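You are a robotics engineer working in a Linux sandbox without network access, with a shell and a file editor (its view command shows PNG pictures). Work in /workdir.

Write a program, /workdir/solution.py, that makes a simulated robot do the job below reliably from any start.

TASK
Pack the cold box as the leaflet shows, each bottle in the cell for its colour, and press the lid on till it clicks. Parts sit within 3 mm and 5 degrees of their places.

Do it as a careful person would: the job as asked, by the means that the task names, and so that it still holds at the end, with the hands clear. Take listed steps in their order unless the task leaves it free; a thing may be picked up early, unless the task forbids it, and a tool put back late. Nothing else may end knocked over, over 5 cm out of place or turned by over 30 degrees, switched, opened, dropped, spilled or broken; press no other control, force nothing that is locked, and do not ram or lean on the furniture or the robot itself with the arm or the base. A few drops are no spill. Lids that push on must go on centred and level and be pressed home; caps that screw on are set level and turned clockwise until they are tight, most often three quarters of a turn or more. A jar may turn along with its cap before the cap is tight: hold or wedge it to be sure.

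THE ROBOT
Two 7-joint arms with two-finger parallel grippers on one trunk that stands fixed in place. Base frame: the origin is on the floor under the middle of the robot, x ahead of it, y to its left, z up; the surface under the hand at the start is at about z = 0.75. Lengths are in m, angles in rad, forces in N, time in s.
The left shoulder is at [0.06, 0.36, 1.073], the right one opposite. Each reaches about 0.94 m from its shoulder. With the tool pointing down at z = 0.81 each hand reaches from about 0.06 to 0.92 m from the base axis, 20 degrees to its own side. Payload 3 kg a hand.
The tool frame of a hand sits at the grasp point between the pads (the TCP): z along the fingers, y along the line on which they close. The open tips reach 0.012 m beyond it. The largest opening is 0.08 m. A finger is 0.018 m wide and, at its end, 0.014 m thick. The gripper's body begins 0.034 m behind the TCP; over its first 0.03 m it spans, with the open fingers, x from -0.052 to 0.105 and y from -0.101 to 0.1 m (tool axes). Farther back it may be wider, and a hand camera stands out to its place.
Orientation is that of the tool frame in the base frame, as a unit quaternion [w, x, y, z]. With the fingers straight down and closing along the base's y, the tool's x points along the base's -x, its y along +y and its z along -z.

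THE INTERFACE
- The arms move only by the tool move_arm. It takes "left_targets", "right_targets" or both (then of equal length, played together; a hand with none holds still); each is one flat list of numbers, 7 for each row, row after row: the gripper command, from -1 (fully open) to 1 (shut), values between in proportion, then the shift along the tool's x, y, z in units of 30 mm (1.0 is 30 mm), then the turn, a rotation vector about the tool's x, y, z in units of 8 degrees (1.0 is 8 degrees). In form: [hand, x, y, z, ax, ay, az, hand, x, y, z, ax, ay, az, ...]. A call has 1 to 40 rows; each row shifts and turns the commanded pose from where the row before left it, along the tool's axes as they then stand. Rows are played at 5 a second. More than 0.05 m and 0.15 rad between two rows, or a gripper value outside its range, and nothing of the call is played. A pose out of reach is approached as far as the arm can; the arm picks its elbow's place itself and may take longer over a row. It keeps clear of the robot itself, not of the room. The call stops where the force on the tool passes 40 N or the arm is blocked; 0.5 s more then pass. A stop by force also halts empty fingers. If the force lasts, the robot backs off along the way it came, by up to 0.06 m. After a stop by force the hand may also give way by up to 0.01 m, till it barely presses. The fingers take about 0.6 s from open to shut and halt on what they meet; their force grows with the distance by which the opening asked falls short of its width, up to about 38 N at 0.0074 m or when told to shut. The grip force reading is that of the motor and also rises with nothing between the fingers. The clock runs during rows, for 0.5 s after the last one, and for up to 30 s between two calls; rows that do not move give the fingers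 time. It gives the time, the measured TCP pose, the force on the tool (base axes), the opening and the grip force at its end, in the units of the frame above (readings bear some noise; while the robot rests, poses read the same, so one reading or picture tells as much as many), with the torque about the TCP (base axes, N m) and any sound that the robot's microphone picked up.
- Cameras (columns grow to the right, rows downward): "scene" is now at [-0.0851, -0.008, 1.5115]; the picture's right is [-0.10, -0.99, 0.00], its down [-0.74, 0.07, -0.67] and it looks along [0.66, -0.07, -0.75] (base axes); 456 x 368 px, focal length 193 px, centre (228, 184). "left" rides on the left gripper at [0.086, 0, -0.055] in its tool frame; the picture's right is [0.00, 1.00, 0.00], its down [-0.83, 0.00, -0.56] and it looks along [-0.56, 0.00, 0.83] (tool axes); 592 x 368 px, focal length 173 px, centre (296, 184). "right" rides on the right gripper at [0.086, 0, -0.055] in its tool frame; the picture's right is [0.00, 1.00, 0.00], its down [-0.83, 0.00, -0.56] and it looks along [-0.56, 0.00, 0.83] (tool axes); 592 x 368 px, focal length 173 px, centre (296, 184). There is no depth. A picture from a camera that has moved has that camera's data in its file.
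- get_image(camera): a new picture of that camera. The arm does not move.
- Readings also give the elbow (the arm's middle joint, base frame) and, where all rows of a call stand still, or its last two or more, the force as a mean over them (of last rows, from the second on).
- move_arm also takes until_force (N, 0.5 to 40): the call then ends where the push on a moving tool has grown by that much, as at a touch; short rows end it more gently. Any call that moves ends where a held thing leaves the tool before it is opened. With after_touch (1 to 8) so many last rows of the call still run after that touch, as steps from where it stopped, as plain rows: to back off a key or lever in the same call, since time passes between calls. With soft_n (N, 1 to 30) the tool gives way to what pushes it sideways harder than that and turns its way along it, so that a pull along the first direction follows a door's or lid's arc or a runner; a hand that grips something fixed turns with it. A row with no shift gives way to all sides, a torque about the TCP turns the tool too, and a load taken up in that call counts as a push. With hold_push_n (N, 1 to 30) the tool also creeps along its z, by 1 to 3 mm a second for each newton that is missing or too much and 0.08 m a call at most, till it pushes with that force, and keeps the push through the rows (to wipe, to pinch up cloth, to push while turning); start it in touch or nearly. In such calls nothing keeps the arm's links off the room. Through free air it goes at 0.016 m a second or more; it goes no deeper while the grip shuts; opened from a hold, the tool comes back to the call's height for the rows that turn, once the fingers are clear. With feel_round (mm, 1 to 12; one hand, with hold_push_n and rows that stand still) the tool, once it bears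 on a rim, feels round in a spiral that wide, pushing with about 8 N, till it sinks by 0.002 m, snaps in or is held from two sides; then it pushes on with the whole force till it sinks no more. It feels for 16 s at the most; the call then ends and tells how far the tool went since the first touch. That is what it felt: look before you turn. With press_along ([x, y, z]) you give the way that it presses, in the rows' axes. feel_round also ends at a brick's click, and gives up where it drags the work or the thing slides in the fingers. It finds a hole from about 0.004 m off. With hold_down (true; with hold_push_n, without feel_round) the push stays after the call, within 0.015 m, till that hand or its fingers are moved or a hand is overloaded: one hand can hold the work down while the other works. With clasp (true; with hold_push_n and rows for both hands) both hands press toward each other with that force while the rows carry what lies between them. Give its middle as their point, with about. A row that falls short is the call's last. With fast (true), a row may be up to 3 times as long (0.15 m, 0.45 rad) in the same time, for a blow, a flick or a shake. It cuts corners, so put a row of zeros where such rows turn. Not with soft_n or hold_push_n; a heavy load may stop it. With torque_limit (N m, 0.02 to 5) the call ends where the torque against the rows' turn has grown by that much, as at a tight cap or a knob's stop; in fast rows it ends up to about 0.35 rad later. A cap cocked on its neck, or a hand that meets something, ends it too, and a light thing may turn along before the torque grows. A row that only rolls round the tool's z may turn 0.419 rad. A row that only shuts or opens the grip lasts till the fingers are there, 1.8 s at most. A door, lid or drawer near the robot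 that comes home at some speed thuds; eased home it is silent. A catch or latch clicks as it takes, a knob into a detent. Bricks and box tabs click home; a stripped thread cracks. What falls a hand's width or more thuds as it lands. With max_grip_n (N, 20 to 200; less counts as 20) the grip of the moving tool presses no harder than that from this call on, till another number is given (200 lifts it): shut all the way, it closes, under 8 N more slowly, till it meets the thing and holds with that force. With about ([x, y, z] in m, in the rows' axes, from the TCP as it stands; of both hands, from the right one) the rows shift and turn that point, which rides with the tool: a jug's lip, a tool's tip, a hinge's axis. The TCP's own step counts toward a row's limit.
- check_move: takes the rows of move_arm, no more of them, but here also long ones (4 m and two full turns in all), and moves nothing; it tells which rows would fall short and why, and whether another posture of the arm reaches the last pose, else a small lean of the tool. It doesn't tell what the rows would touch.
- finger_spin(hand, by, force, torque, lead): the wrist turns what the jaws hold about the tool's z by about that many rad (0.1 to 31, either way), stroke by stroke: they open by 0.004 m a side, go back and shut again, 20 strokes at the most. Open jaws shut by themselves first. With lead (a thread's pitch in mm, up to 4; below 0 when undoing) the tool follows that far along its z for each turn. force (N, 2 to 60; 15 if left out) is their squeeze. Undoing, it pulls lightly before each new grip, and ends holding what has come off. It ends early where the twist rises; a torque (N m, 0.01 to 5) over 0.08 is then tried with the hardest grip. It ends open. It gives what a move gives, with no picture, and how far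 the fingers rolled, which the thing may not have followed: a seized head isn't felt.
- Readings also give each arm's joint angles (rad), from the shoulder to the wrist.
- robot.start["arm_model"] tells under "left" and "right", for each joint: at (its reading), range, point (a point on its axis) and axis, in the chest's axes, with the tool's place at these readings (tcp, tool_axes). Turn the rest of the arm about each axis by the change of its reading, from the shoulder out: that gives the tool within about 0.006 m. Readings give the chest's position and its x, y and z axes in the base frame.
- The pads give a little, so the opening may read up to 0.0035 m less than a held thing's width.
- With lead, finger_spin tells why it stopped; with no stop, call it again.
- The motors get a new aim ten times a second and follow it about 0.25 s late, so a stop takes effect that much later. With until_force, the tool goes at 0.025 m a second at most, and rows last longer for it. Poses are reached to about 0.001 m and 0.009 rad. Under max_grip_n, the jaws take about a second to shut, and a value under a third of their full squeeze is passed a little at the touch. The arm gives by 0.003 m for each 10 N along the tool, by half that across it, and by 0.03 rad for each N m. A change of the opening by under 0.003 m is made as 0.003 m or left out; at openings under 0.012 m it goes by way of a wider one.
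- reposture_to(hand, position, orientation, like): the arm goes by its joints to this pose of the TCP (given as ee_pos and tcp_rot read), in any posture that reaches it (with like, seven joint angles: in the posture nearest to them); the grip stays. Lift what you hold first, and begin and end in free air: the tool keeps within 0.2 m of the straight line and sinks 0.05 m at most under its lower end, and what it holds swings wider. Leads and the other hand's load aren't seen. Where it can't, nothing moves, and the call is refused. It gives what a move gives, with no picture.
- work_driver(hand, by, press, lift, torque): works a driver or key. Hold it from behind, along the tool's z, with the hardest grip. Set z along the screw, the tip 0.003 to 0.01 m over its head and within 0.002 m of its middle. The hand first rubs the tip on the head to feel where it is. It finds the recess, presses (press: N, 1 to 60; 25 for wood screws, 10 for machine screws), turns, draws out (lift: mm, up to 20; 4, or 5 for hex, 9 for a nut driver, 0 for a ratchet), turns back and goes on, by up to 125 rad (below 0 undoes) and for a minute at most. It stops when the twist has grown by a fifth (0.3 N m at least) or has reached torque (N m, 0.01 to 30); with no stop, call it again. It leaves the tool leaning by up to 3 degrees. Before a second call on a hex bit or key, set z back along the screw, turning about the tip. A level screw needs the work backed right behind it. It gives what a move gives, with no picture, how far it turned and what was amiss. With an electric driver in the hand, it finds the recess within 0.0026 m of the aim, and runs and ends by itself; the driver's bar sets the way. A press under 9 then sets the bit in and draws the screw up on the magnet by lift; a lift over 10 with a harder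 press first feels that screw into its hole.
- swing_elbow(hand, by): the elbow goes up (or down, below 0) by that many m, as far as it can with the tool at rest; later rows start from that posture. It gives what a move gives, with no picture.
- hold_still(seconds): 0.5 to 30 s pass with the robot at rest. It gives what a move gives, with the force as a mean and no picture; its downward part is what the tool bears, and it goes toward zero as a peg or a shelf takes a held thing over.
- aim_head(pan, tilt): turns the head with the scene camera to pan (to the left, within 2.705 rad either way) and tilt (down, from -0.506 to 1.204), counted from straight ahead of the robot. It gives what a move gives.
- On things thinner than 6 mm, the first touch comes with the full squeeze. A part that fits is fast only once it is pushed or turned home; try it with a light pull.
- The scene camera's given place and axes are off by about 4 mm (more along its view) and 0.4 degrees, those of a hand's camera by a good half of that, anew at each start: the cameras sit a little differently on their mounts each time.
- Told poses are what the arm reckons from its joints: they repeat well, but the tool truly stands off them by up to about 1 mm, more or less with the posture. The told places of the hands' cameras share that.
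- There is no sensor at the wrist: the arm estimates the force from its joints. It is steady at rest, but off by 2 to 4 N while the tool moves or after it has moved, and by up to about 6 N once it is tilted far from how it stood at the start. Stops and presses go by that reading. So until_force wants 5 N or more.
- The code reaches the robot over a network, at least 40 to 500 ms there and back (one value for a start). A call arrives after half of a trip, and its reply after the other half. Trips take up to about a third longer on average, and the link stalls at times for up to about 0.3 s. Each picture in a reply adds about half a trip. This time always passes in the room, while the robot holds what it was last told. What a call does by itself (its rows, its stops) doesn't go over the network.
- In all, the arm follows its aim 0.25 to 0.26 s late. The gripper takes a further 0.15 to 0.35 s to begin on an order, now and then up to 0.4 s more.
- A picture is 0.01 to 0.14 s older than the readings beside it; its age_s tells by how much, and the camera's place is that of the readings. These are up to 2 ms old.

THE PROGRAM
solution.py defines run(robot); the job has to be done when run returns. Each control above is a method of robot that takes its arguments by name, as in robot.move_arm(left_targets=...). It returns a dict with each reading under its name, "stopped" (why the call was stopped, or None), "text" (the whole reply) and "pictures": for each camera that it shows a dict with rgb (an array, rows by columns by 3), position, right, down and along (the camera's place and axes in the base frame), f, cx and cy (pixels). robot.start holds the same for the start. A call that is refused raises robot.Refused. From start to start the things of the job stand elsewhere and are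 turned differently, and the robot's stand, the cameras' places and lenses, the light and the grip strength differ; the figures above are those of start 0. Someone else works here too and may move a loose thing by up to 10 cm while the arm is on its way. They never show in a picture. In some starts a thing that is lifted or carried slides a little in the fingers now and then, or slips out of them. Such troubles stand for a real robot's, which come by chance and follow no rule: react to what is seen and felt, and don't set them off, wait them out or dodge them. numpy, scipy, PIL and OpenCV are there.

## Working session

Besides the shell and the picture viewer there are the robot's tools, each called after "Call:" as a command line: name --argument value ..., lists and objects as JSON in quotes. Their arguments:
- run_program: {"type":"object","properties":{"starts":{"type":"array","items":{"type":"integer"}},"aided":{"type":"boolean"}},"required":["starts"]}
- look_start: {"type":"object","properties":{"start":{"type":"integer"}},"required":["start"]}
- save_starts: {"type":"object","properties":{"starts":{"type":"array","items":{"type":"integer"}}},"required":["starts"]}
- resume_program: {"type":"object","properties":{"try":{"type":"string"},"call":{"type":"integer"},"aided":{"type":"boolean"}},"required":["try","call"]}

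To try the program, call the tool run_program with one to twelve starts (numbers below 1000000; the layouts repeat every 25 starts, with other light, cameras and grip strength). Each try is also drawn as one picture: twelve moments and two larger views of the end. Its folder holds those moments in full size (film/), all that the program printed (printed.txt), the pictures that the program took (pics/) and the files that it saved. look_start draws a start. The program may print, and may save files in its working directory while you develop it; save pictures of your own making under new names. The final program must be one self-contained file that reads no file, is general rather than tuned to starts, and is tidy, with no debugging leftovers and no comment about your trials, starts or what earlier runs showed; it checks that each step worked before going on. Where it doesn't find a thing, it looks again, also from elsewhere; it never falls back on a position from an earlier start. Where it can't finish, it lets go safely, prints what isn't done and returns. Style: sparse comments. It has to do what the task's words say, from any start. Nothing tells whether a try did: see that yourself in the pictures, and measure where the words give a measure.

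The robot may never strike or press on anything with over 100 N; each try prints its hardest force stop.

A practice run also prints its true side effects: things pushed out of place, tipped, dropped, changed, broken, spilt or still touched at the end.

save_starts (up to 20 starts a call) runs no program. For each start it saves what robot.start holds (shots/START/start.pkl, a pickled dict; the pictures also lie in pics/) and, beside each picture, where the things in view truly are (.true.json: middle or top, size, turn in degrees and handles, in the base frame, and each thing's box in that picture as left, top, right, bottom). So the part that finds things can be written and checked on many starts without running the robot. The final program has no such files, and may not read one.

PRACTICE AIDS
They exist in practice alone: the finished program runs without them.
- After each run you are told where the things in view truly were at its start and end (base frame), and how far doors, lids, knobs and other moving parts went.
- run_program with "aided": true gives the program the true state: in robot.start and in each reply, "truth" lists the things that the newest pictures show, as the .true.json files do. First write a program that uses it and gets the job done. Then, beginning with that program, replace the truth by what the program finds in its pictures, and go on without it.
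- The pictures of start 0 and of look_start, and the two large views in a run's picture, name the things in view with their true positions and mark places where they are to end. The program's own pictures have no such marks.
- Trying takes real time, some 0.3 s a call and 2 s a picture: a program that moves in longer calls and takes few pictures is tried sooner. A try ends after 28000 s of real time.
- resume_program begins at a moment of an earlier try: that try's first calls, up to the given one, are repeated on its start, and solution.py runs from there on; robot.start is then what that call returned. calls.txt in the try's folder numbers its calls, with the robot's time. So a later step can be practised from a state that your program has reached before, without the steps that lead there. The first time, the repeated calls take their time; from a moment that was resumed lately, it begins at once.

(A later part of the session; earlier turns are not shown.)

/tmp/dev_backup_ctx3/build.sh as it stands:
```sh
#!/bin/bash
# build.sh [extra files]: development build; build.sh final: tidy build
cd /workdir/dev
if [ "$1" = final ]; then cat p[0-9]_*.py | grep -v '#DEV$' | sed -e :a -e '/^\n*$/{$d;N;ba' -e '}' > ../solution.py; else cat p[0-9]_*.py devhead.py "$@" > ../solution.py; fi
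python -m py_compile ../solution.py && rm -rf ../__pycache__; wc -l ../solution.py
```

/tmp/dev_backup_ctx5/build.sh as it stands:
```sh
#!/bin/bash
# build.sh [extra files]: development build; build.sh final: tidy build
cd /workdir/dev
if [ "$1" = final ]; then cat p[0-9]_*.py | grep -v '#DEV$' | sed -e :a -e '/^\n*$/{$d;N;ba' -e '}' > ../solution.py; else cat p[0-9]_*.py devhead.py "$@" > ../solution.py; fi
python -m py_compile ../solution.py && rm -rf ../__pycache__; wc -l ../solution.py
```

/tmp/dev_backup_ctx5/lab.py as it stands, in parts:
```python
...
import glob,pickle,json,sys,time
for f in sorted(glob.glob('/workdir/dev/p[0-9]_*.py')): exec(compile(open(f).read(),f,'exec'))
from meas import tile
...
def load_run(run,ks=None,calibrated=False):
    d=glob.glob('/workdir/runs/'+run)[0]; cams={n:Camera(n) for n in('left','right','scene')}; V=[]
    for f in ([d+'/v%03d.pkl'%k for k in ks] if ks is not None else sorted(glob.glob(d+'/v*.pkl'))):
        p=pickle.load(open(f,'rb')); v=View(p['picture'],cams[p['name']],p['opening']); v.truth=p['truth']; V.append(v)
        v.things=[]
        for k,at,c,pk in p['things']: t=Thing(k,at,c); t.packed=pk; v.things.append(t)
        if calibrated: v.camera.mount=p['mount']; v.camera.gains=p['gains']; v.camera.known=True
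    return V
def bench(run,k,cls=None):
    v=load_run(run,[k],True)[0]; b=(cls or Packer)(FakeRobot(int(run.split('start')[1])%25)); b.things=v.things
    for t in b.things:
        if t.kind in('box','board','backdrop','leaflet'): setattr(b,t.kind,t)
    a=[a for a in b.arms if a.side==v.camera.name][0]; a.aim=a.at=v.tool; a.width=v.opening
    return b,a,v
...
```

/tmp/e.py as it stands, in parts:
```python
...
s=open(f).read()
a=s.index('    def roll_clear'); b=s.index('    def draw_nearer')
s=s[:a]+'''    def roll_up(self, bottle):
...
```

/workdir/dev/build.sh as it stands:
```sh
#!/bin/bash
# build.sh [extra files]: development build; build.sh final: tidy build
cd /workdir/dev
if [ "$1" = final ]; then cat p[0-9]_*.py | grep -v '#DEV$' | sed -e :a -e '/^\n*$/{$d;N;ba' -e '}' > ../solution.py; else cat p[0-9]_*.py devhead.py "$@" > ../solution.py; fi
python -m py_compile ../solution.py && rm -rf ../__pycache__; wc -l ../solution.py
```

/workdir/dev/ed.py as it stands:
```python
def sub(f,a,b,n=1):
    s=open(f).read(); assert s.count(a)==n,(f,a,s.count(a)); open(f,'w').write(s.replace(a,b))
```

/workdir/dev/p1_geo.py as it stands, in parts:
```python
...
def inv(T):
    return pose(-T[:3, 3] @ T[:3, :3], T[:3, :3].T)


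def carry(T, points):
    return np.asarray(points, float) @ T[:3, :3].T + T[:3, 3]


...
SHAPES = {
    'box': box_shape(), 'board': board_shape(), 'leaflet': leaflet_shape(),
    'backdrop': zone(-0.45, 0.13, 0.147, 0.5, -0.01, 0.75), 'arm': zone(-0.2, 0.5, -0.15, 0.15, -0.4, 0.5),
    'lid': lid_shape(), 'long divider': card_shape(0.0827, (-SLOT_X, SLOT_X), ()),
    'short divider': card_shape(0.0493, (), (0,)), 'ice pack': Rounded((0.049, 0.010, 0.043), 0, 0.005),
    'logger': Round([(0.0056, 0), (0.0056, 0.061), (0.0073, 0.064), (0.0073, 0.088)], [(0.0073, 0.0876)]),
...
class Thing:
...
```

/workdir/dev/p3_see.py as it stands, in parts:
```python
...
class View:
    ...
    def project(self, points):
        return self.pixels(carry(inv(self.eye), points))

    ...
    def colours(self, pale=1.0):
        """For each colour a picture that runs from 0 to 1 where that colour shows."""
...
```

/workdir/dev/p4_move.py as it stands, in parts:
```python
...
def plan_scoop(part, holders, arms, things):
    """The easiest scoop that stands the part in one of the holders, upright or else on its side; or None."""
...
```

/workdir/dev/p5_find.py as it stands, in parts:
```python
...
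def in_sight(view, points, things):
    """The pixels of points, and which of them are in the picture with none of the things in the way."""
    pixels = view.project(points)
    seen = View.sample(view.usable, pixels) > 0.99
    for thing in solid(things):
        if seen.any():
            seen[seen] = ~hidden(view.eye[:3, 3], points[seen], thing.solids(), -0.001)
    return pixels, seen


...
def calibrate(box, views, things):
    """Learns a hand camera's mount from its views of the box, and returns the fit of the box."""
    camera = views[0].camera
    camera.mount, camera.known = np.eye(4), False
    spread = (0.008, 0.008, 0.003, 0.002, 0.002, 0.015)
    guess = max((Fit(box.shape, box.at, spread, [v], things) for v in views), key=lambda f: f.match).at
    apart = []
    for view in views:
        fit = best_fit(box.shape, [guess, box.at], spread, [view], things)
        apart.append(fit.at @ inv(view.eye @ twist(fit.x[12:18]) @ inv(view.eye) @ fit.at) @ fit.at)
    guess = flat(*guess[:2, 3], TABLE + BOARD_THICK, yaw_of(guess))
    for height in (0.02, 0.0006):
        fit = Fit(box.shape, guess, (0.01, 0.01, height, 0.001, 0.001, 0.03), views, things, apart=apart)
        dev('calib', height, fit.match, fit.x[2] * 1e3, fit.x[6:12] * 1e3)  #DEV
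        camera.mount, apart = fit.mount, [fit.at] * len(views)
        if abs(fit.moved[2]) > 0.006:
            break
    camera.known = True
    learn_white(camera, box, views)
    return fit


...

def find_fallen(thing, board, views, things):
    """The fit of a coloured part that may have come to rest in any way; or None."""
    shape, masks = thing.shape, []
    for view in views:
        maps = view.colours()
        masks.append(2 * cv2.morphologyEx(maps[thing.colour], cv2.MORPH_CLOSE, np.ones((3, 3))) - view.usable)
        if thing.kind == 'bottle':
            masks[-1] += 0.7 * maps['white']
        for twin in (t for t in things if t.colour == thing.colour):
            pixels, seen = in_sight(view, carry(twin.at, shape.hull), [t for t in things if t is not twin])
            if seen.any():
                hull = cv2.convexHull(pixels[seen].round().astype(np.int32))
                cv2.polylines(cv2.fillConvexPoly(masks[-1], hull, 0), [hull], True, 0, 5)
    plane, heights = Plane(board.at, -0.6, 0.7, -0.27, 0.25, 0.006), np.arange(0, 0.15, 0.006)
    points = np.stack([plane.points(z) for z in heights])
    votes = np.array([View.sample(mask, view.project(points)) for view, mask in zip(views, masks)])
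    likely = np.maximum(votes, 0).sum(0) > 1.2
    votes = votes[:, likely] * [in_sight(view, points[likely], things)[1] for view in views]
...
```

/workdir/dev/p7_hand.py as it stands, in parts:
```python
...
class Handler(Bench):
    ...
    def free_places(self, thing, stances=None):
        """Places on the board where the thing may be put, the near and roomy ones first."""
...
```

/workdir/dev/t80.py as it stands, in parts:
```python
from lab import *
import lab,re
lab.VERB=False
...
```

```bash
cd /workdir/dev; cat p4_move.py; cat slip.py; cat drop2.py
```

```text
# ---------------------------------------------------------------- getting about

SIGHT = np.arccos(EYE[2, 2])


def clearance(poses, points, things):
    return gap(np.vstack([carry(T, points) for T in poses]), things)


def arm_clearance(arm, poses, things):
    """How far the forearm and wrist stay from the things; -1 where a pose is out of reach."""
    q, cost = arm.solve(poses)
    if not np.isfinite(cost).all():
        return -1
    middles, radii = arm.links(q)
    return gap(middles, things + [arm.keep_out], radii)


def find_route(arm, start, goal, points, things):
    """Stops that lead the hand, given as points with its load, to the goal: above loose things where it can."""
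    ends = [(T[:3, 3], arm_clearance(arm, [T], things)) for T in (start, goal)]
    marginal = [place for place, room in ends if room == -1]
    end_rooms = [(T, clearance([T], points, things) - 0.001) for T in (start, goal)]
    arm_room = min([0.02] + [room - 0.003 for _, room in ends if room > -1])

    def room_due(T):
        """Close by an end, and straight over it, the hand may be as near to things as it is there."""
        return min(0.02, *(room + max(0, np.abs(T - end)[:2].max() - 0.01) / 3 for end, room in end_rooms))

    def lifted(T, level):
        return raised(T, max(0, TABLE + level - carry(T, points)[:, 2].min()))

    def eased(T, by):
        out = (T[:3, 3] - arm.shoulder) * (1, 1, 0)
        return shifted(T, unit(out) * np.clip(0.48 - np.linalg.norm(out), -by, by))

    routes = [(-1 if np.allclose(start[:2], goal[:2], atol=0.02) else 6, [goal])]
    for by, level in itertools.product((0, 0.08, 0.2), (0.075, 0.115, 0.15, 0.2, 0.27, 0.34)):
        a, b = lifted(start, level), lifted(goal, level)
        a2, b2, cost = eased(a, by), eased(b, by), 5 * by + (3 * level if level > 0.1 else 3)
        routes.append((cost, [a, a2, b2, b, goal]))
        routes.append((cost + 0.5, [a, a2, pose(a2[:3, 3], b[:3, :3]), b2, b, goal]))
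        routes.append((cost + 0.6, [a, a2, pose(b2[:3, 3], a[:3, :3]), b2, b, goal]))
        if by:
            routes += [(cost + 1, [a, a2, b2, goal]), (cost + 1.1, [a2, b2, b, goal]), (cost + 2, [a2, b2, goal])]
    best = (np.inf, None)
    for cost, route in sorted(routes, key=lambda r: r[0]):
        if cost >= best[0]:
            break
        stops = [b for a, b in zip([start] + route, route) if not np.allclose(a, b, atol=1e-3)] or [goal]
        poses = [T for a, b in zip([start] + stops, stops) for T in arm.between(a, b, 0.02)]
        inner = [T for T in poses[::-2] if all(np.linalg.norm(T[:3, 3] - place) > 0.04 for place in marginal)]
        spare = arm_clearance(arm, inner, things) if inner else arm_room
        if spare >= min(arm_room, 0.004):
            rooms = gaps(np.vstack([carry(T, points) for T in poses]), things).reshape(len(poses), -1).min(1)
            due = np.array([room_due(T) for T in poses])
            cost += 200 * max(0, *(due - rooms)) + 100 * max(0, arm_room - spare)
            if (rooms >= np.minimum(due, 0.006)).all() and cost < best[0]:
                best = (cost, stops)
    return best[1]


def viewpoints(arm, target, distance, heading, slant):
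    """Tool poses whose camera sees the target about so, the best first. Slant is counted from above."""
    poses, costs = [], []
    for aside, steeper, farther, under in itertools.product(
            (0, 0.3, -0.3, 0.6, -0.6, 1.0, -1.0, 1.5, -1.5), (0, 0.2, -0.2, -0.45), (1, 1.2, 1.5), (0, 0.2, 0.4)):
        angle = slant - steeper
        sight = turn([0, 0, heading + aside]) @ (np.sin(angle), 0, -np.cos(angle))
        pitch = angle - SIGHT + under
        axes = tool_axes(heading + aside, pitch)
        poses.append(pose(target - distance * farther * sight - axes @ EYE[:3, 3], axes))
        costs.append((aside / 0.6) ** 2 + (steeper / 0.3) ** 2 + ((farther - 1) / 0.25) ** 2 + (pitch / 0.5) ** 2
                     + (under / 0.6) ** 2)
    costs = np.array(costs) + arm.solve(poses)[1]
    return [poses[k] for k in np.argsort(costs) if np.isfinite(costs[k])]


# ---------------------------------------------------------------- choosing grips

class Grips:
    """How a kind of part may be taken: its width there, and the TCP's offsets and heights with their costs.

    Settling is how far it shifts and pitches in the closing fingers. Taken at a skew, it swings into line with them.
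    Where the fingers come from the side, they may stay back a little.
    """

    def __init__(self, width, offsets, heights, leans, spins=2, drops=(0,), gape=0.007, give=0.004, settling=(0, 0),
                 skews=(0,), backs=()):
        self.width, self.drops, self.gape, self.settling = width, drops, gape, settling
        self.least, self.skews = max(width - give, 0.4 * width), np.radians(skews)
        self.spins = [flat(0, 0, 0, 2 * np.pi * k / spins) for k in range(spins)]
        self.styles = [(pose((side * x, 0, z), tool_axes(0, np.radians(way * lean))) @ pose((0, 0, -back)),
                        x_cost + z_cost + min((lean / 35) ** 2, lean / 30) + (back / 0.007) ** 2)
                       for x, x_cost in offsets for side in ((1, -1) if x else (1,)) for z, z_cost in heights
                       for lean in leans for way in ((1, -1) if lean else (1,))
                       for back in ((0, *backs) if lean > 30 else (0,))]

    def holds(self, opening):
        return self.least < opening < self.width + 0.003


GRIPS = {
    'long divider': Grips(0.003, [(0, 0), (0.045, 1.5)], [(0.052, 0), (0.055, 0.3), (0.058, 1.0)],
                          (0, 8, 16, 24), drops=(0.028,)),
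    'short divider': Grips(0.003, [(0, 0), (0.018, 0.8), (0.027, 1.2)], [(0.052, 0), (0.055, 0.3), (0.058, 1.0)],
                           (0, 10, 20, 30), drops=(0.019,)),
    'ice pack': Grips(0.020, [(0, 0), (0.018, 0.4), (0.03, 1.0)], [(0.0795, 0), (0.082, 0.2)],
                      (0, 10, 20, 30, 40), drops=(0, 0.003, 0.006), settling=(0.0012, 0.025)),
    'logger': Grips(0.0146, [(0, 0), (0.003, 0.1)], [(0.082, 0), (0.085, 0.2)], (0, 12, 24, 36, 50, 63, 76, 90), 24,
                    drops=(0, 0.004, 0.008), settling=(0.0005, 0.008), backs=(0.004, 0.007, 0.01)),
    'bottle': Grips(0.0294, [(0, 0)], [(0.0865, 0)], (0, 12, 24, 36, 45, 54, 63, 72, 81, 90), 24,
                    drops=(0, 0.004), gape=0.009, settling=(0.0012, 0.015), backs=(0.004, 0.007)),
    'lid': Grips(0.0252, [(0, 0), (0.015, 0.3), (0.028, 1.0)], [(0.0655, 0), (0.068, 0.2)], (0, 10, 20, 30, 40, 48),
                 gape=0.018, give=0.015, settling=(0.001, 0.012), skews=(0, 18, -18, 34, -34)),
}
BY_THE_BODY = Grips(0.0424, [(0, 0)], [(0.05, 0), (0.04, 0.1), (0.03, 0.4), (0.02, 0.8)],
                    (45, 54, 63, 72, 81, 90, 105, 120, 135), 24, settling=(0.002, 0.04), backs=(0.004, 0.008))
IN_THE_CELL = Grips(0.0294, [(0, 0)], [(0.0865, 0)], (0, 12, 24, 36), 24, drops=(0, 0.004), gape=0.004)
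STANDING = [flat(0, 0, 0, k * np.pi / 12) for k in range(12)]
LYING = [flat(0, 0, 0.0216, k * np.pi / 4) @ pose((-0.046, 0, 0), turn([0, np.pi / 2, 0])) for k in range(8)]
LET_GO = 0.0035
HOVER = 0.055


class Plan:
    """One carry: the arm, the tool's pose on the part, the part's spin at the pick, and where it is to go."""

    def __init__(self, thing, arm, grips, style, spin, target, drop, cost):
        self.thing, self.arm, self.grips, self.style, self.spin = thing, arm, grips, style, spin
        self.target, self.drop, self.cost = target, drop, cost

    def grasp(self):
        return self.thing.at @ self.spin @ self.style

    def face(self, grasp):
        """Keeps the hand's heading as in this grasp, after a round thing was measured anew."""
        if isinstance(self.thing.shape, Round):
            self.spin = flat(0, 0, 0, yaw_of(inv(self.thing.at) @ grasp @ inv(self.style)))


def roomiest(grasp, points, things):
    """The grasp, or one slightly off it where that makes room for the hand."""
    changes = np.array(list(itertools.product([0], (0, 2, -2), [0], (0, 25, -25), (0, 35, -35), [0]))) / 1000
    rooms = np.minimum(0.0015, [clearance([grasp @ twist(change)], points, things) for change in changes])
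    return grasp @ twist(changes[np.argmax(rooms - 1e-4 * np.count_nonzero(changes, axis=1))])


def plan_carry(thing, targets, arms, things, limit=np.inf, grips=None):
    """The easiest way to take the thing to one of the targets, given as (pose, cost); or None."""
    grips = grips or GRIPS[thing.kind]
    others = [t for t in things if t is not thing]
    wide, narrow = hand_points(grips.width + 2 * grips.gape), hand_points(grips.width + 2 * LET_GO)
    styles = np.array([s for s, _ in grips.styles])
    spins = np.array(grips.spins)
    places = np.array([T @ spin for T, _ in targets for spin in spins])
    place_costs = np.repeat([c for _, c in targets], len(spins))

    def easiest(arm, poses, costs, points, among, least, drops, rise):
        best = (np.inf, None, 0)
        for k in np.argsort(costs):
            if costs[k] >= best[0]:
                break
            for drop in drops:
                T = raised(poses[k], drop)
                room = clearance([T], points, among)
                if room > least:
                    room = min(room, clearance([raised(T, h) for h in (0.012, 0.03, 0.06)], points, among))
                cost = costs[k] + 70 * (drop - drops[0]) + 100 * max(0, 0.006 - room)
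                if room > least and cost < best[0]:
                    room = arm_clearance(arm, [T, raised(T, rise)], among)
                    cost += 100 * max(0, 0.015 - room) + (arm_clearance(arm, [raised(T, 0.1)], []) < 0)
                    if room > -0.008 and cost < best[0]:
                        best = (cost, k, drop)
        return best

    def swings_freely(spin):
        return gap(carry(thing.at @ spin, thing.shape.hull), [t for t in others if t.kind != 'board']) > 0.006

    turns = np.array([[spin @ pose(style[:3, 3]) @ flat(0, 0, 0, skew) @ pose(-style[:3, 3])
                       for skew in grips.skews for spin in spins] for style in styles])
    skews = np.repeat(np.abs(grips.skews), len(spins))
    picks, puts = thing.at @ turns @ styles[:, None], places[None] @ styles[:, None]
    options = []
    for arm in arms:
        pick_costs = arm.effort(picks) + 4 * skews
        usable = np.isfinite(pick_costs).any(1)
        put_costs = np.full(puts.shape[:2], np.inf)
        put_costs[usable] = arm.effort(puts[usable]) + place_costs
        options += [(cost + pick_costs[i].min() + put_costs[i].min(), i, arm, pick_costs[i], put_costs[i])
                    for i, (_, cost) in enumerate(grips.styles)]
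    plan = None
    for bound, i, arm, pick_costs, put_costs in sorted(options, key=lambda o: o[0]):
        if bound >= limit:
            break
        for k in np.flatnonzero(skews):
            if pick_costs[k] < limit and not swings_freely(turns[i, k]):
                pick_costs[k] = np.inf
        pick_cost, j, _ = easiest(arm, picks[i], pick_costs, wide, things, 0.002, (0,), HOVER)
        if j is not None:
            put_cost, k, drop = easiest(arm, puts[i], put_costs, narrow, others, 0.0012, grips.drops, 0.085)
            cost = grips.styles[i][1] + pick_cost + put_cost
            if cost < limit:
                plan, limit = Plan(thing, arm, grips, styles[i], turns[i, j], places[k], drop, cost), cost
    return plan


SLABS = {'long divider': 0, 'short divider': 0, 'ice pack': 0.005}  # the flat parts, and how their edges are rounded
CARD_EDGE = Grips(0.003, [], [], [], settling=(0.003, 0.06))


def edges_of(shape):
    """Frames at a flat part's middle, with z pointing out through one of its edges and y out of a face."""
    return [pose(shape.middle, turn([0, k * np.pi / 2, 0]) @ turn([0, 0, m * np.pi])) for k in range(4) for m in (0, 1)]


def half_size(shape, edge):
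    return np.ptp(shape.hull, axis=0) / 2 @ np.abs(edge[:3, :3])


class Scoop:
    """A way to take a fallen flat part by an edge: pinched at an angle, it swings into line as it is lifted."""

    def __init__(self, thing, edge, share, pitch, heading, attack, depth):
        rounding = SLABS[thing.kind]
        along, thick, across = half_size(thing.shape, edge)
        offset, reach, rolled = share * (along - 0.016), across - rounding, rounding * attack
        pinch = (2 * thick - rounding + depth * np.sin(attack)) / np.cos(attack) + rounding
        corner = edge @ pose((offset, rounding - thick, reach))
        in_line = edge @ pose((offset, 0, reach), tool_axes(heading, pitch)) @ pose((0, 0, depth - 0.012))
        self.bite = corner @ pose(axes=turn([-attack, 0, 0])) @ pose((0, pinch / 2 - thick, 0)) @ inv(corner) @ in_line
        self.style, self.depth = shifted(in_line, rolled * edge[:3, 2]), max(0.001, depth - rolled)
        self.thing, self.attack, self.width = thing, attack, min(WIDE, pinch + (0.006 if attack else 0.012))
        self.cost = (attack / 0.9) ** 2 + 0.01 / self.depth + 0.8 * share ** 2 + (pitch / 0.8) ** 2
        self.grips = CARD_EDGE if 'divider' in thing.kind else GRIPS[thing.kind]
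        self.arm = self.target = None

    def grasp(self):
        return self.thing.at @ self.bite

    def approach(self):
        return [self.grasp() @ pose((0, 0, -back)) for back in np.linspace(0.045, 0, 12)]

    def is_free(self, things, others):
        points, way = hand_points(self.width), self.approach()[::-2]
        return (clearance(way[:1], points, others) > 0.0015 and clearance(way, points, things) > 0.001
                and clearance([raised(way[0], h) for h in (0.02, 0.05, 0.08)], points, others) > 0.0015)


def plan_scoop(part, holders, arms, things):
    """The easiest scoop that stands the part in one of the holders, upright or else on its side; or None."""
    others = [t for t in things if t is not part]
    tops = [pose(half_size(part.shape, top)[2] * UP) @ inv(top) for top in edges_of(part.shape) if top[2, 2] > -0.5]
    places = np.array([T @ top for T in holders for top in tops]).reshape(-1, 4, 4)
    place_costs = np.where(np.abs(places[:, 2, 0]) < 0.5, 0, 3 if abs(part.at[2, 0]) < 0.9 else np.inf)
    edges = [edge for edge in edges_of(part.shape) if ((part.at @ edge)[2, 1:3] > (-0.3, -0.5)).all()]
    scoops = []
    for grip in itertools.product(edges, np.linspace(-1, 1, 5), np.radians((0, 25, -25, 48, -48)), (0, np.pi)):
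        for attack in np.radians((0, 15, 30, 45, 57, 68)):
            tried = (Scoop(part, *grip, attack, depth) for depth in (0.02, 0.016, 0.012, 0.009, 0.007))
            scoops += itertools.islice((s for s in tried if s.is_free(things, others)), 1)
    options = []
    for arm in arms if scoops else []:
        for scoop, cost in zip(scoops, arm.effort(np.array([s.grasp() for s in scoops]))):
            options.append((scoop.cost + cost, scoop, arm))
    best, limit = None, np.inf
    for cost, scoop, arm in sorted(options, key=lambda o: o[0]):
        if cost < limit and arm_clearance(arm, scoop.approach()[::5] + [raised(scoop.grasp(), 0.08)], others) > 0:
            puts = places @ scoop.style
            lever = np.linalg.norm((puts[:, :3, 3] - places[:, :3] @ (*part.shape.middle, 1))[:, :2], axis=1)
            totals = cost + place_costs + arm.effort(puts) + 0.3 * lever / scoop.depth
            for total, place, put in zip(totals, places, puts):
                if (total < limit and clearance([put], hand_points(scoop.grips.width + 0.014), others) > 0.004
                        and arm_clearance(arm, [put, raised(put, 0.05)], others) > 0):
                    best, limit, scoop.arm, scoop.target = scoop, total, arm, place
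    return best


# ---- development only: made-up slips
import random as _rnd
_S = dict(load=None, left=None, rng=None, counts={})
_ga = Rec.__getattr__
def _slipping(s, k):
    g = _ga(s, k)
    if k != 'move_arm': return g
    def h(**kw):
        if _S['rng'] is None: _S['rng'] = _rnd.Random(str(s.start['left_ee_pos']) + str(s.start['pictures']['scene']['f']) + SEED)
        side = 'left' if 'left_targets' in kw else 'right'
        arm = [a for a in s.bench.arms if a.side == side][0]; rows = kw[side + '_targets']; n = len(rows) // 7
        if arm.load is None: _S['load'] = None
        elif arm.load is not _S['load']:
            _S['load'] = arm.load; key = (arm.load.kind, len(s.bench.to_do)); r = _S['rng']
            _S['left'] = r.choice(ROWS) if r.random() < ODDS.get(arm.load.kind, 0) and _S['counts'].get(key, 0) < 1 else None
            if _S['left']: _S['counts'][key] = 1
        if arm.load is None or not _S['left'] or len(kw) > 1: return g(**kw)
        if _S['left'] > n: _S['left'] -= n; return g(**kw)
        m, _S['left'] = _S['left'], None
        rows = (rows + [1.0] + [0.0] * 6 + [1.0] + [0.0] * 6 + [1.0] + [0.0] * 6)[:7 * (m + 2)]
        for j in range(m - 1, m + 2): rows[7 * j] = 1 - 2 * (arm.grips.width + 0.005) / WIDE
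        g(**{side + '_targets': rows[:280]})
        out = g(**{side + '_targets': ([1.0] + [0.0] * 6) * 4})
        out['stopped'] = 'made-up: the held thing left the tool'; dev('STOP row %d' % m, out['stopped'])
        return out
    return h
Rec.__getattr__ = _slipping
ODDS = {'bottle': 0.4, 'ice pack': 0.5, 'lid': 0.2}
SEED = 'b'
ROWS = [2, 3, 4, 5, 6, 7, 8, 9, 10, 12, 14, 17]

# ---- development only: drop the dividers, go on till they are in
ODDS = {'long divider': 0.5, 'short divider': 0.7}
SEED = 'e'
ROWS = [4, 5, 6, 7, 8, 9, 10, 11, 12, 16, 18]
TRIES = 5
_pack = Packer.pack
def _pack3(self, name, cell):
    if name == 'ice pack': dev('ENOUGH'); print('dividers in'); raise SystemExit
    _pack(self, name, cell)
Packer.pack = _pack3
```

```bash
cd /workdir/dev; cat > t82.py <<'E'
from lab import *
import lab
V=load_run('072_start152',range(15,22),True)
ims=[]
for v in V[:6]:
    m=v.colours()['brown']; im=np.clip(v.rgb[...,::-1],0,255).astype(np.uint8).copy()
    b=im.copy(); b[m>0.5]=(0,0,255)
    ims.append(np.hstack([im[::-1,::-1],b[::-1,::-1]]))
cv2.imwrite('/workdir/v/a.png',cv2.resize(np.vstack(ims[:4]),None,fx=1,fy=1))
E
python t82.py; sed -n 1,120p p3_see.py
```

```text
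# ---------------------------------------------------------------- pictures

class Camera:
    """What has been learnt of a camera: how it sits on its mount, and its colour cast."""

    def __init__(self, name):
        self.name = name
        self.mount = np.eye(4)
        self.gains = np.ones(3, np.float32)
        self.known = False


MOUNT_SPREAD = [0.002, 0.002, 0.0045, 0.004, 0.004, 0.004]


def ramp(value, low, high):
    return np.clip((value - low) / (high - low), 0, 1)


# Middle and half-width of the hue, and the least saturation.
HUES = {'pink': (338, 17, 0.36), 'green': (122, 26, 0.36), 'yellow': (46, 11, 0.66), 'blue': (208, 16, 0.50),
        'orange': (17, 10, 0.68), 'wood': (35, 13, 0.28)}
FLAVOURS = ('pink', 'green', 'yellow')
GLARE = 40  # how much brighter than it reads an overexposed colour channel is taken to be


class View:
    def __init__(self, picture, camera, opening=None):
        axes = np.array([picture['right'], picture['down'], picture['along']], float).T
        self.told = pose(picture['position'], Rotation.from_matrix(axes).as_matrix())
        self.camera, self.opening = camera, opening
        self.f, self.centre = picture['f'], np.array([picture['cx'], picture['cy']])
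        self.rgb = cv2.GaussianBlur(np.asarray(picture['rgb'])[..., :3].astype(np.float32), (0, 0), 0.5)
        self.size = np.array(self.rgb.shape[1::-1])
        self.tool = None if opening is None else self.told @ inv(EYE)
        self.usable = np.ones(self.rgb.shape[:2], np.float32)
        if opening is not None:
            self.usable[int(self.centre[1] + 0.76 * self.f):] = 0
            for side in (1, -1):
                for part in (FINGER[:, 2] > -0.01, FINGER[:, 2] < 0):
                    points = np.vstack([FINGER[part], FINGER[part] - (0, 0, 0.008)]) + (0, opening / 2, 0)
                    pixels = self.pixels(carry(inv(EYE), points * (1, side, 1)))
                    cv2.fillConvexPoly(self.usable, cv2.convexHull(pixels.round().astype(np.int32)), 0)
            self.usable = cv2.erode(self.usable, np.ones((13, 13)))
        self.usable[:3] = self.usable[-3:] = self.usable[:, :3] = self.usable[:, -3:] = 0

    @property
    def eye(self):
        return self.told @ self.camera.mount

    def pixels(self, local):
        ahead = local[..., 2:] > 0.02
        return np.where(ahead, self.centre + self.f * local[..., :2] / np.maximum(local[..., 2:], 0.02), -99.0)

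    def project(self, points):
        return self.pixels(carry(inv(self.eye), points))

    @staticmethod
    def sample(image, pixels, method=cv2.INTER_LINEAR):
        spots = (pixels.reshape(-1, 2) - 0.5).astype(np.float32)
        count = len(spots)
        spots = np.vstack([spots, np.zeros((-count % 512 + 512, 2), np.float32)]).reshape(-1, 512, 2)
        values = cv2.remap(image, spots, None, method).reshape(-1, *image.shape[2:])
        return values[:count].reshape(pixels.shape[:-1] + image.shape[2:])

    def colours(self, pale=1.0):
        """For each colour a picture that runs from 0 to 1 where that colour shows."""
        clipped = ramp(self.rgb, 244, 254)
        balanced = (self.rgb + GLARE * clipped) * self.camera.gains / 255
        hue, saturation, value = cv2.split(cv2.cvtColor(balanced, cv2.COLOR_RGB2HSV))
        lit = ramp(value, 0.05, 0.12) * self.usable
        maps = {name: lit * ramp(saturation / pale, least - 0.08, least + 0.04)
                * ramp(np.abs((hue - middle + 180) % 360 - 180), width + 3, width - 3)
                for name, (middle, width, least) in HUES.items()}
        _, green, blue = cv2.split(balanced)
        glaring_yellow = lit * clipped[..., 0] * ramp(green, 0.8, 0.9) * ramp(blue / (green + 1e-6), 0.62, 0.52)
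        maps['yellow'] = np.maximum(maps['yellow'], glaring_yellow)
        maps['wood'] *= 1 - maps['yellow']
        wood = hue[maps['wood'] > 0.9]
        redder = (np.median(wood) if len(wood) else 0) - cv2.medianBlur(hue, 5)
        maps['brown'] = maps['wood'] * ramp(np.abs(redder - 6), 3.8, 2.8)
        maps['white'] = self.usable * ramp(saturation, 0.3, 0.2) * ramp(value, 0.25, 0.4)
        return maps

    def slopes(self, pixels, normals, reach, greys=1.0):
        """How fast the picture changes along each normal, in half pixels to just beyond reach; and the peaks."""
        steps = np.arange(-reach - 1.5, reach + 1.51, 0.5)
        across = pixels[:, None] + steps[:, None] * normals[:, None]
        along = normals[:, None, ::-1] * (1, -1)
        profile = sum(self.sample(self.rgb, across + k * along, cv2.INTER_CUBIC) for k in (-1.3, 0, 1.3)) / 3
        profile = (2 - greys) * (profile - (1 - greys) * profile.mean(2, keepdims=True))
        slope = np.linalg.norm(profile[:, 2:] - profile[:, :-2], axis=2)
        return slope, (slope[:, 1:-1] >= slope[:, :-2]) & (slope[:, 1:-1] > slope[:, 2:])

    def find_edges(self, pixels, normals, reach, greys=1.0):
        """The offset along each normal to the likeliest edge within reach, and that edge's strength."""
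        slope, peak = self.slopes(pixels, normals, reach, greys)
        steps = np.arange(-reach - 0.5, reach + 0.51, 0.5)
        merit = peak * np.sqrt(slope[:, 1:-1]) * np.exp(-0.5 * (steps / (0.7 * reach)) ** 2)
        row, best = np.arange(len(pixels)), merit.argmax(1)
        a, b, c = slope[row, best], slope[row, best + 1], slope[row, best + 2]
        return steps[best] + 0.25 * (a - c) / np.minimum(a - 2 * b + c, -1e-6), b * (merit.max(1) > 0)


def visible_edges(view, eye, shape, at, others):
    """Points on the shape's edges that the view shows, with their pixels and normals."""
    local = inv(eye) @ at
    seen_from = inv(local)[:3, 3]
    lines = shape.edges(seen_from)
    span = np.linalg.norm(lines[:, 1] - lines[:, 0], axis=1)
    spacing = max(0.002, 3 * np.linalg.norm(seen_from - shape.middle) / view.f)
    counts = np.maximum(np.where(span > 0.008, shape.fewest, 1), span / spacing).astype(int)
    lines = np.repeat(lines, counts, axis=0)
    share = np.concatenate([(np.arange(n) + 0.5) / n for n in counts] + [np.zeros(0)])[:, None]
    points = lines[:, 0] + share * (lines[:, 1] - lines[:, 0])
    pixels = view.pixels(carry(local, points))
    along = view.pixels(carry(local, points + 1e-4 * unit(lines[:, 1] - lines[:, 0]))) - pixels
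    keep = (view.sample(view.usable, pixels) > 0.99) & (np.linalg.norm(along, axis=1) > 1e-3)
    keep[keep] = ~hidden(seen_from, points[keep], shape.solids, -shape.shrink)
    for other in others:
```

View /workdir/v/a.png

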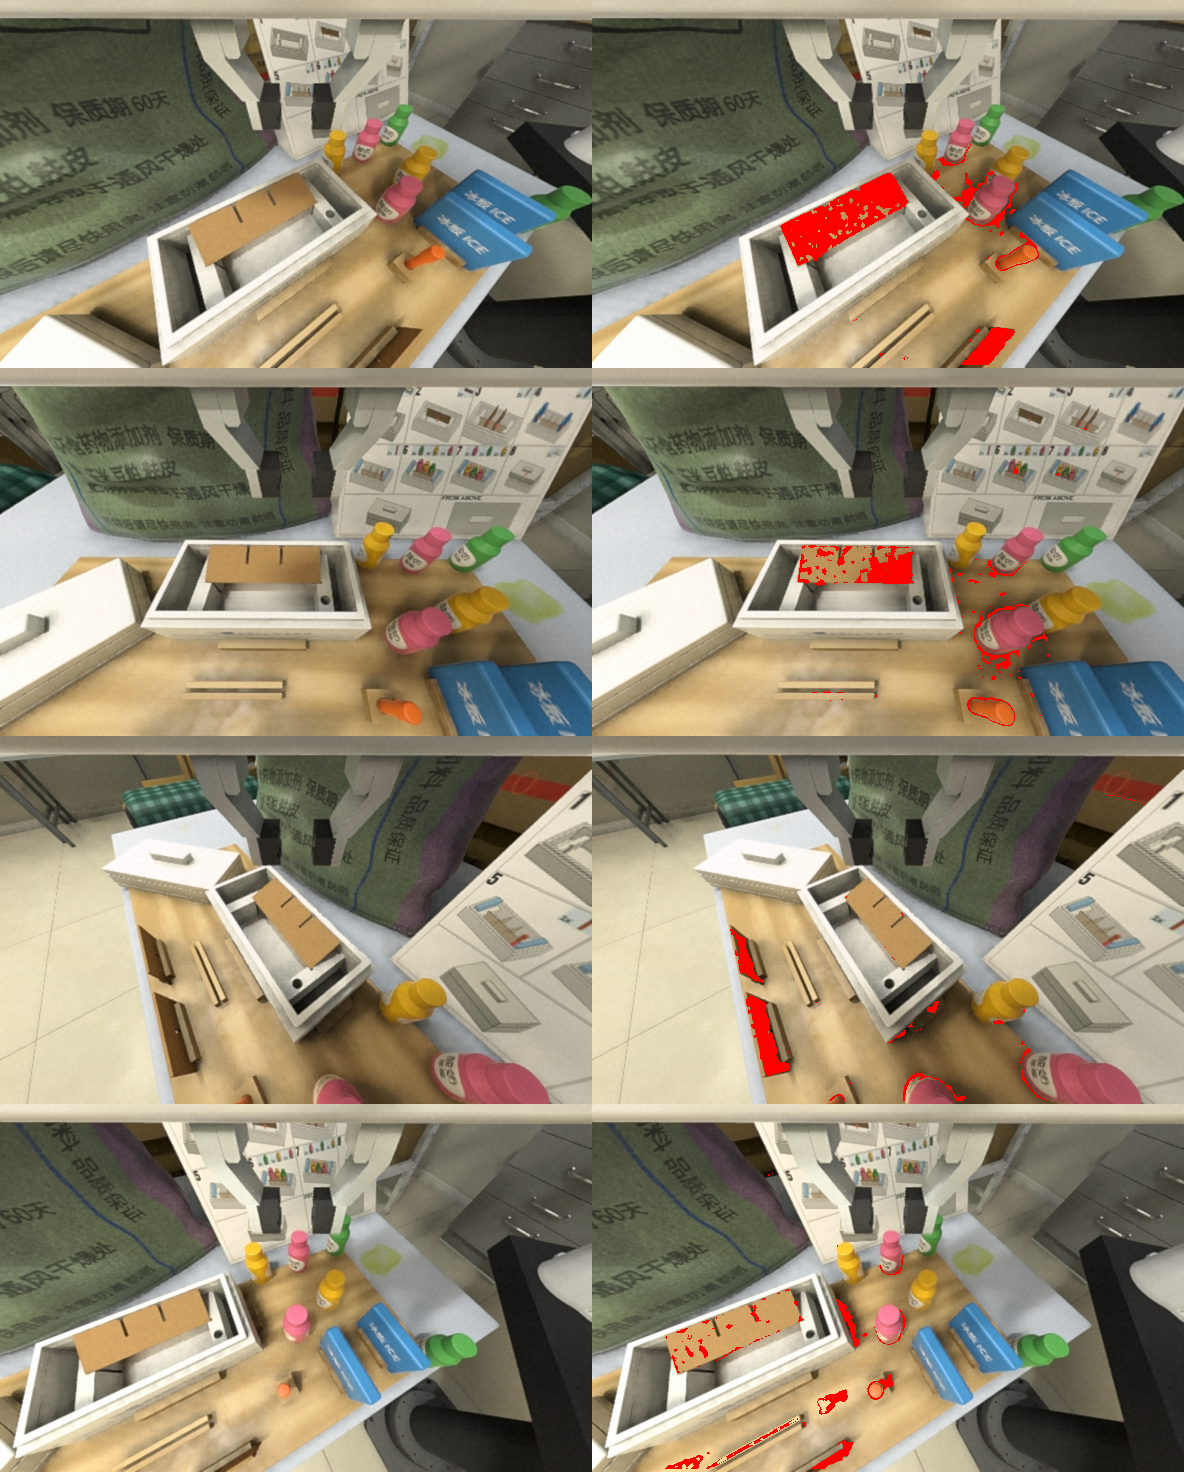

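```bash
cd /workdir/dev; cat > e20.py <<'E'
from ed import sub
sub('p5_find.py','''    for view in views:
        maps = view.colours()
        masks.append(''','''    for view in views:
        maps = view.colours()
        box = covered(view, view.project(carry(board.at, SHAPES['box'].hull)), -2)
        maps['brown'] = np.maximum(maps['brown'], maps['wood'] * box)
        masks.append(''',1)
sub('p5_find.py','''            if seen.any():
                hull = cv2.convexHull(pixels[seen].round().astype(np.int32))
                cv2.polylines(cv2.fillConvexPoly(masks[-1], hull, 0), [hull], True, 0, 5)
''','''            masks[-1] *= 1 - covered(view, pixels[seen], 2)
''',1)
sub('p5_find.py','''def find_fallen(''','''def covered(view, pixels, margin):
    """A mask of the area that the pixels span, widened by a margin or narrowed."""
    mask, pixels = np.zeros(view.usable.shape), pixels[(pixels != -99).any(1)]
    if len(pixels):
        hull = cv2.convexHull(pixels.round().astype(np.int32))
        cv2.polylines(cv2.fillConvexPoly(mask, hull, 1), [hull], True, int(margin > 0), 2 * abs(margin) + 1)
    return mask.astype(np.float32)


def find_fallen(''',1)
E
python e20.py; grep -n "'box'" p1_geo.py | head; sed -e "s/071_\*/07[12]_*/" t80.py > t83.py; time python t83.py
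```

```text
299:    'box': box_shape(), 'board': board_shape(), 'leaflet': leaflet_shape(),
309:SHAPES['box'].stoutness = SHAPES['long divider'].stoutness = SHAPES['short divider'].stoutness = 0
150 15 long divider err 2.6 match 0.86 n 599 [ -16. -107.   16.] z [ 0.01 -0.92  0.4 ] tilt 66 2.1s
150 21 short divider err 1.8 match 0.94 n 339 [ -89. -146.   18.] z [0.02 0.83 0.56] tilt 56 2.0s
150 27 short divider err 1.3 match 0.82 n 359 [  46. -122.   24.] z [ 0.62 -0.72  0.31] tilt 72 1.8s
151 18 short divider err 1.8 match 0.85 n 555 [-22. -41.  84.] z [ 0.89  0.44 -0.1 ] tilt 95 1.8s
151 24 short divider err 0.6 match 0.82 n 394 [  43. -103.   25.] z [0.25 0.49 0.84] tilt 33 1.6s
152 21 short divider err 0.9 match 0.92 n 361 [ -94. -179.   29.] z [-0. -0.  1.] tilt 0 2.1s
152 27 short divider err 1.6 match 0.86 n 501 [ 58. -17.  79.] z [ 0.95  0.3  -0.06] tilt 94 1.9s
153 15 long divider err 1.7 match 0.92 n 345 [ -30. -149.   19.] z [ 0.   -1.    0.01] tilt 90 1.8s
153 21 short divider err 48.0 match 0.74 n 112 [   8. -142.   18.] z [ 0.14  0.99 -0.03] tilt 92 1.4s
153 27 short divider err 1.1 match 0.93 n 214 [ 31. -89.  18.] z [0.   0.86 0.52] tilt 59 1.6s
154 18 short divider err 1.3 match 0.86 n 457 [-24. -22.  80.] z [ 0.2   0.95 -0.22] tilt 103 1.8s
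154 24 short divider err 0.9 match 0.96 n 404 [  52. -132.   14.] z [ 0.22  0.97 -0.01] tilt 91 2.2s
155 15 long divider err 6.9 match 0.63 n 317 [ -28. -152.   11.] z [ 0.02 -1.   -0.07] tilt 94 1.6s
155 21 short divider err 1.6 match 0.91 n 379 [ -95. -224.   -5.] z [ 0.01 -0.89 -0.46] tilt 118 2.2s
155 27 short divider err 0.7 match 0.92 n 372 [  38. -225.   -6.] z [ 0.01 -0.89 -0.46] tilt 117 1.8s
156 21 short divider err 22.9 match 0.63 n 234 [  -4. -119.   -0.] z [0.47 0.5  0.73] tilt 43 1.6s
156 27 short divider err 0.5 match 0.89 n 378 [  -8. -128.   20.] z [-0.62 -0.78 -0.08] tilt 95 1.8s
157 21 short divider err 0.8 match 0.95 n 254 [ 22. -90.  18.] z [0.   0.85 0.53] tilt 58 2.1s
157 27 short divider err 94.3 match 0.69 n 70 [27. -1. 47.] z [-0.02  0.01 -1.  ] tilt 179 0.9s
158 21 short divider err 1.3 match 0.90 n 250 [-74. -90.  18.] z [-0.01  0.84  0.54] tilt 57 1.8s
158 27 short divider err 1.3 match 0.94 n 368 [  32. -223.   -4.] z [-0.   -0.88 -0.47] tilt 118 2.2s
159 15 long divider err 1.6 match 0.90 n 490 [-12. -10.  44.] z [ 0.13  0.99 -0.04] tilt 92 1.7s
159 21 short divider err 1.0 match 0.93 n 165 [-66. -92.  17.] z [0.   0.84 0.54] tilt 57 1.5s
159 27 short divider err 1.5 match 0.89 n 240 [21. -0. 36.] z [-0.45  0.89  0.12] tilt 83 1.2s
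160 15 long divider err 1.2 match 0.95 n 492 [ -31. -123.   29.] z [-0.01  0.06  1.  ] tilt 3 1.8s
160 21 short divider err 0.7 match 0.79 n 403 [  29. -161.   29.] z [ 0.   -0.01  1.  ] tilt 1 1.8s
160 27 short divider err 2.1 match 0.91 n 293 [-100.  -87.   45.] z [-1.    0.03 -0.02] tilt 91 1.6s
161 21 short divider err 1.6 match 0.98 n 442 [ -88. -117.   18.] z [ 0.05 -1.    0.02] tilt 89 1.9s
161 27 short divider err 1.2 match 0.95 n 436 [  73. -130.   50.] z [ 0.78 -0.62  0.  ] tilt 90 2.0s
real	0m52.406s
user	1m28.387s
sys	0m4.462s
```

```bash
cd /workdir/dev; cat > t84.py <<'E'
from lab import *
import lab
lab.VERB=False
for ks in (range(15,22),range(15,26),range(32,39)):
    V=load_run('072_start152',ks,True); things=[t for t in V[-1].things if t.kind!='long divider']
    board=[t for t in things if t.kind=='board'][0]; th=Thing('long divider',None)
    fit=find_fallen(th,board,V,things); th.at=fit.at; L=inv(board.at)@fit.at
    print(fit.match,fit.count,(carry(L,th.shape.middle)*1e3).round(),L[:3,2].round(2))
b,a,v=bench('072_start152',21); b.things=things+[th]; b.board=board
t=time.time(); s=plan_scoop(th,b.free_places(th),b.arms,b.things); print(s and (s.attack,s.depth,s.cost),time.time()-t)
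E
python t84.py; mkdir -p /tmp/old; cp /workdir/keep/v072/p*.py /tmp/old/; sed -e "s#/workdir/dev/p#/tmp/old/p#" lab.py > lab_old.py; sed -e "s/from lab import/from lab_old import/; s/import lab,re/import lab_old as lab,re/; s/071_\*/071_start15[3567]/" t80.py > t85.py; python t85.py
```

```text
0.9169236166928268 679 [ 1. 23. 73.] [0.01 0.91 0.42]
0.9257111641207748 975 [ 0. 23. 74.] [0.   0.92 0.39]
0.898992450792111 494 [-0. 24. 72.] [0.   0.92 0.39]
None 5.533103942871094
153 15 long divider err 1.7 match 0.93 n 342 [ -30. -149.   19.] z [ 0.   -1.    0.01] tilt 90 2.0s
153 21 short divider err 48.0 match 0.73 n 110 [   8. -142.   18.] z [ 0.14  0.99 -0.02] tilt 91 1.5s
153 27 short divider err 1.1 match 0.93 n 223 [ 31. -89.  18.] z [0.   0.86 0.52] tilt 59 1.5s
155 15 long divider err 6.9 match 0.63 n 317 [ -28. -152.   11.] z [ 0.02 -1.   -0.07] tilt 94 1.8s
155 21 short divider err 1.6 match 0.91 n 379 [ -95. -224.   -5.] z [ 0.01 -0.89 -0.46] tilt 118 2.2s
155 27 short divider err 0.7 match 0.92 n 372 [  38. -225.   -6.] z [ 0.01 -0.89 -0.46] tilt 117 1.9s
156 21 short divider err 24.7 match 0.64 n 212 [  -4. -117.   -1.] z [-0.45 -0.47 -0.76] tilt 140 1.6s
156 27 short divider err 0.5 match 0.89 n 382 [  -8. -128.   20.] z [-0.62 -0.78 -0.08] tilt 95 1.8s
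157 21 short divider err 0.9 match 0.95 n 256 [ 22. -90.  18.] z [0.   0.85 0.53] tilt 58 1.7s
157 27 short divider err 0.3 match 0.92 n 344 [ -98. -179.   28.] z [-0.01  0.    1.  ] tilt 0 2.0s
```

```bash
cd /workdir/dev; sed -i 's/pixels, seen = in_sight(view, carry(twin.at, shape.hull), \[t for t in things if t is not twin\])/pixels, seen = in_sight(view, carry(twin.at, twin.shape.hull), [t for t in things if t is not twin])/' p5_find.py; grep -n "twin" p5_find.py; python t83.py | awk '$6>3'; python t84.py
```

```text
318:        for twin in (t for t in things if t.colour == thing.colour):
319:            pixels, seen = in_sight(view, carry(twin.at, twin.shape.hull), [t for t in things if t is not twin])
153 21 short divider err 62.5 match 0.73 n 233 [ -51. -134.   19.] z [ 0.14  0.99 -0.03] tilt 92 1.3s
156 21 short divider err 22.9 match 0.63 n 234 [  -4. -119.   -0.] z [0.47 0.5  0.73] tilt 43 1.7s
0.9169236166928268 679 [ 1. 23. 73.] [0.01 0.91 0.42]
0.9257111641207748 975 [ 0. 23. 74.] [0.   0.92 0.39]
0.898992450792111 494 [-0. 24. 72.] [0.   0.92 0.39]
None 5.190699100494385
```

```bash
cd /workdir/dev; ./build.sh final; awk 'length>120' ../solution.py; grep -n "dev" ../solution.py | head; mkdir -p /workdir/keep/v073; cp p[0-9]_*.py ../solution.py /workdir/keep/v073/
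```

```text
2342 ../solution.py
```

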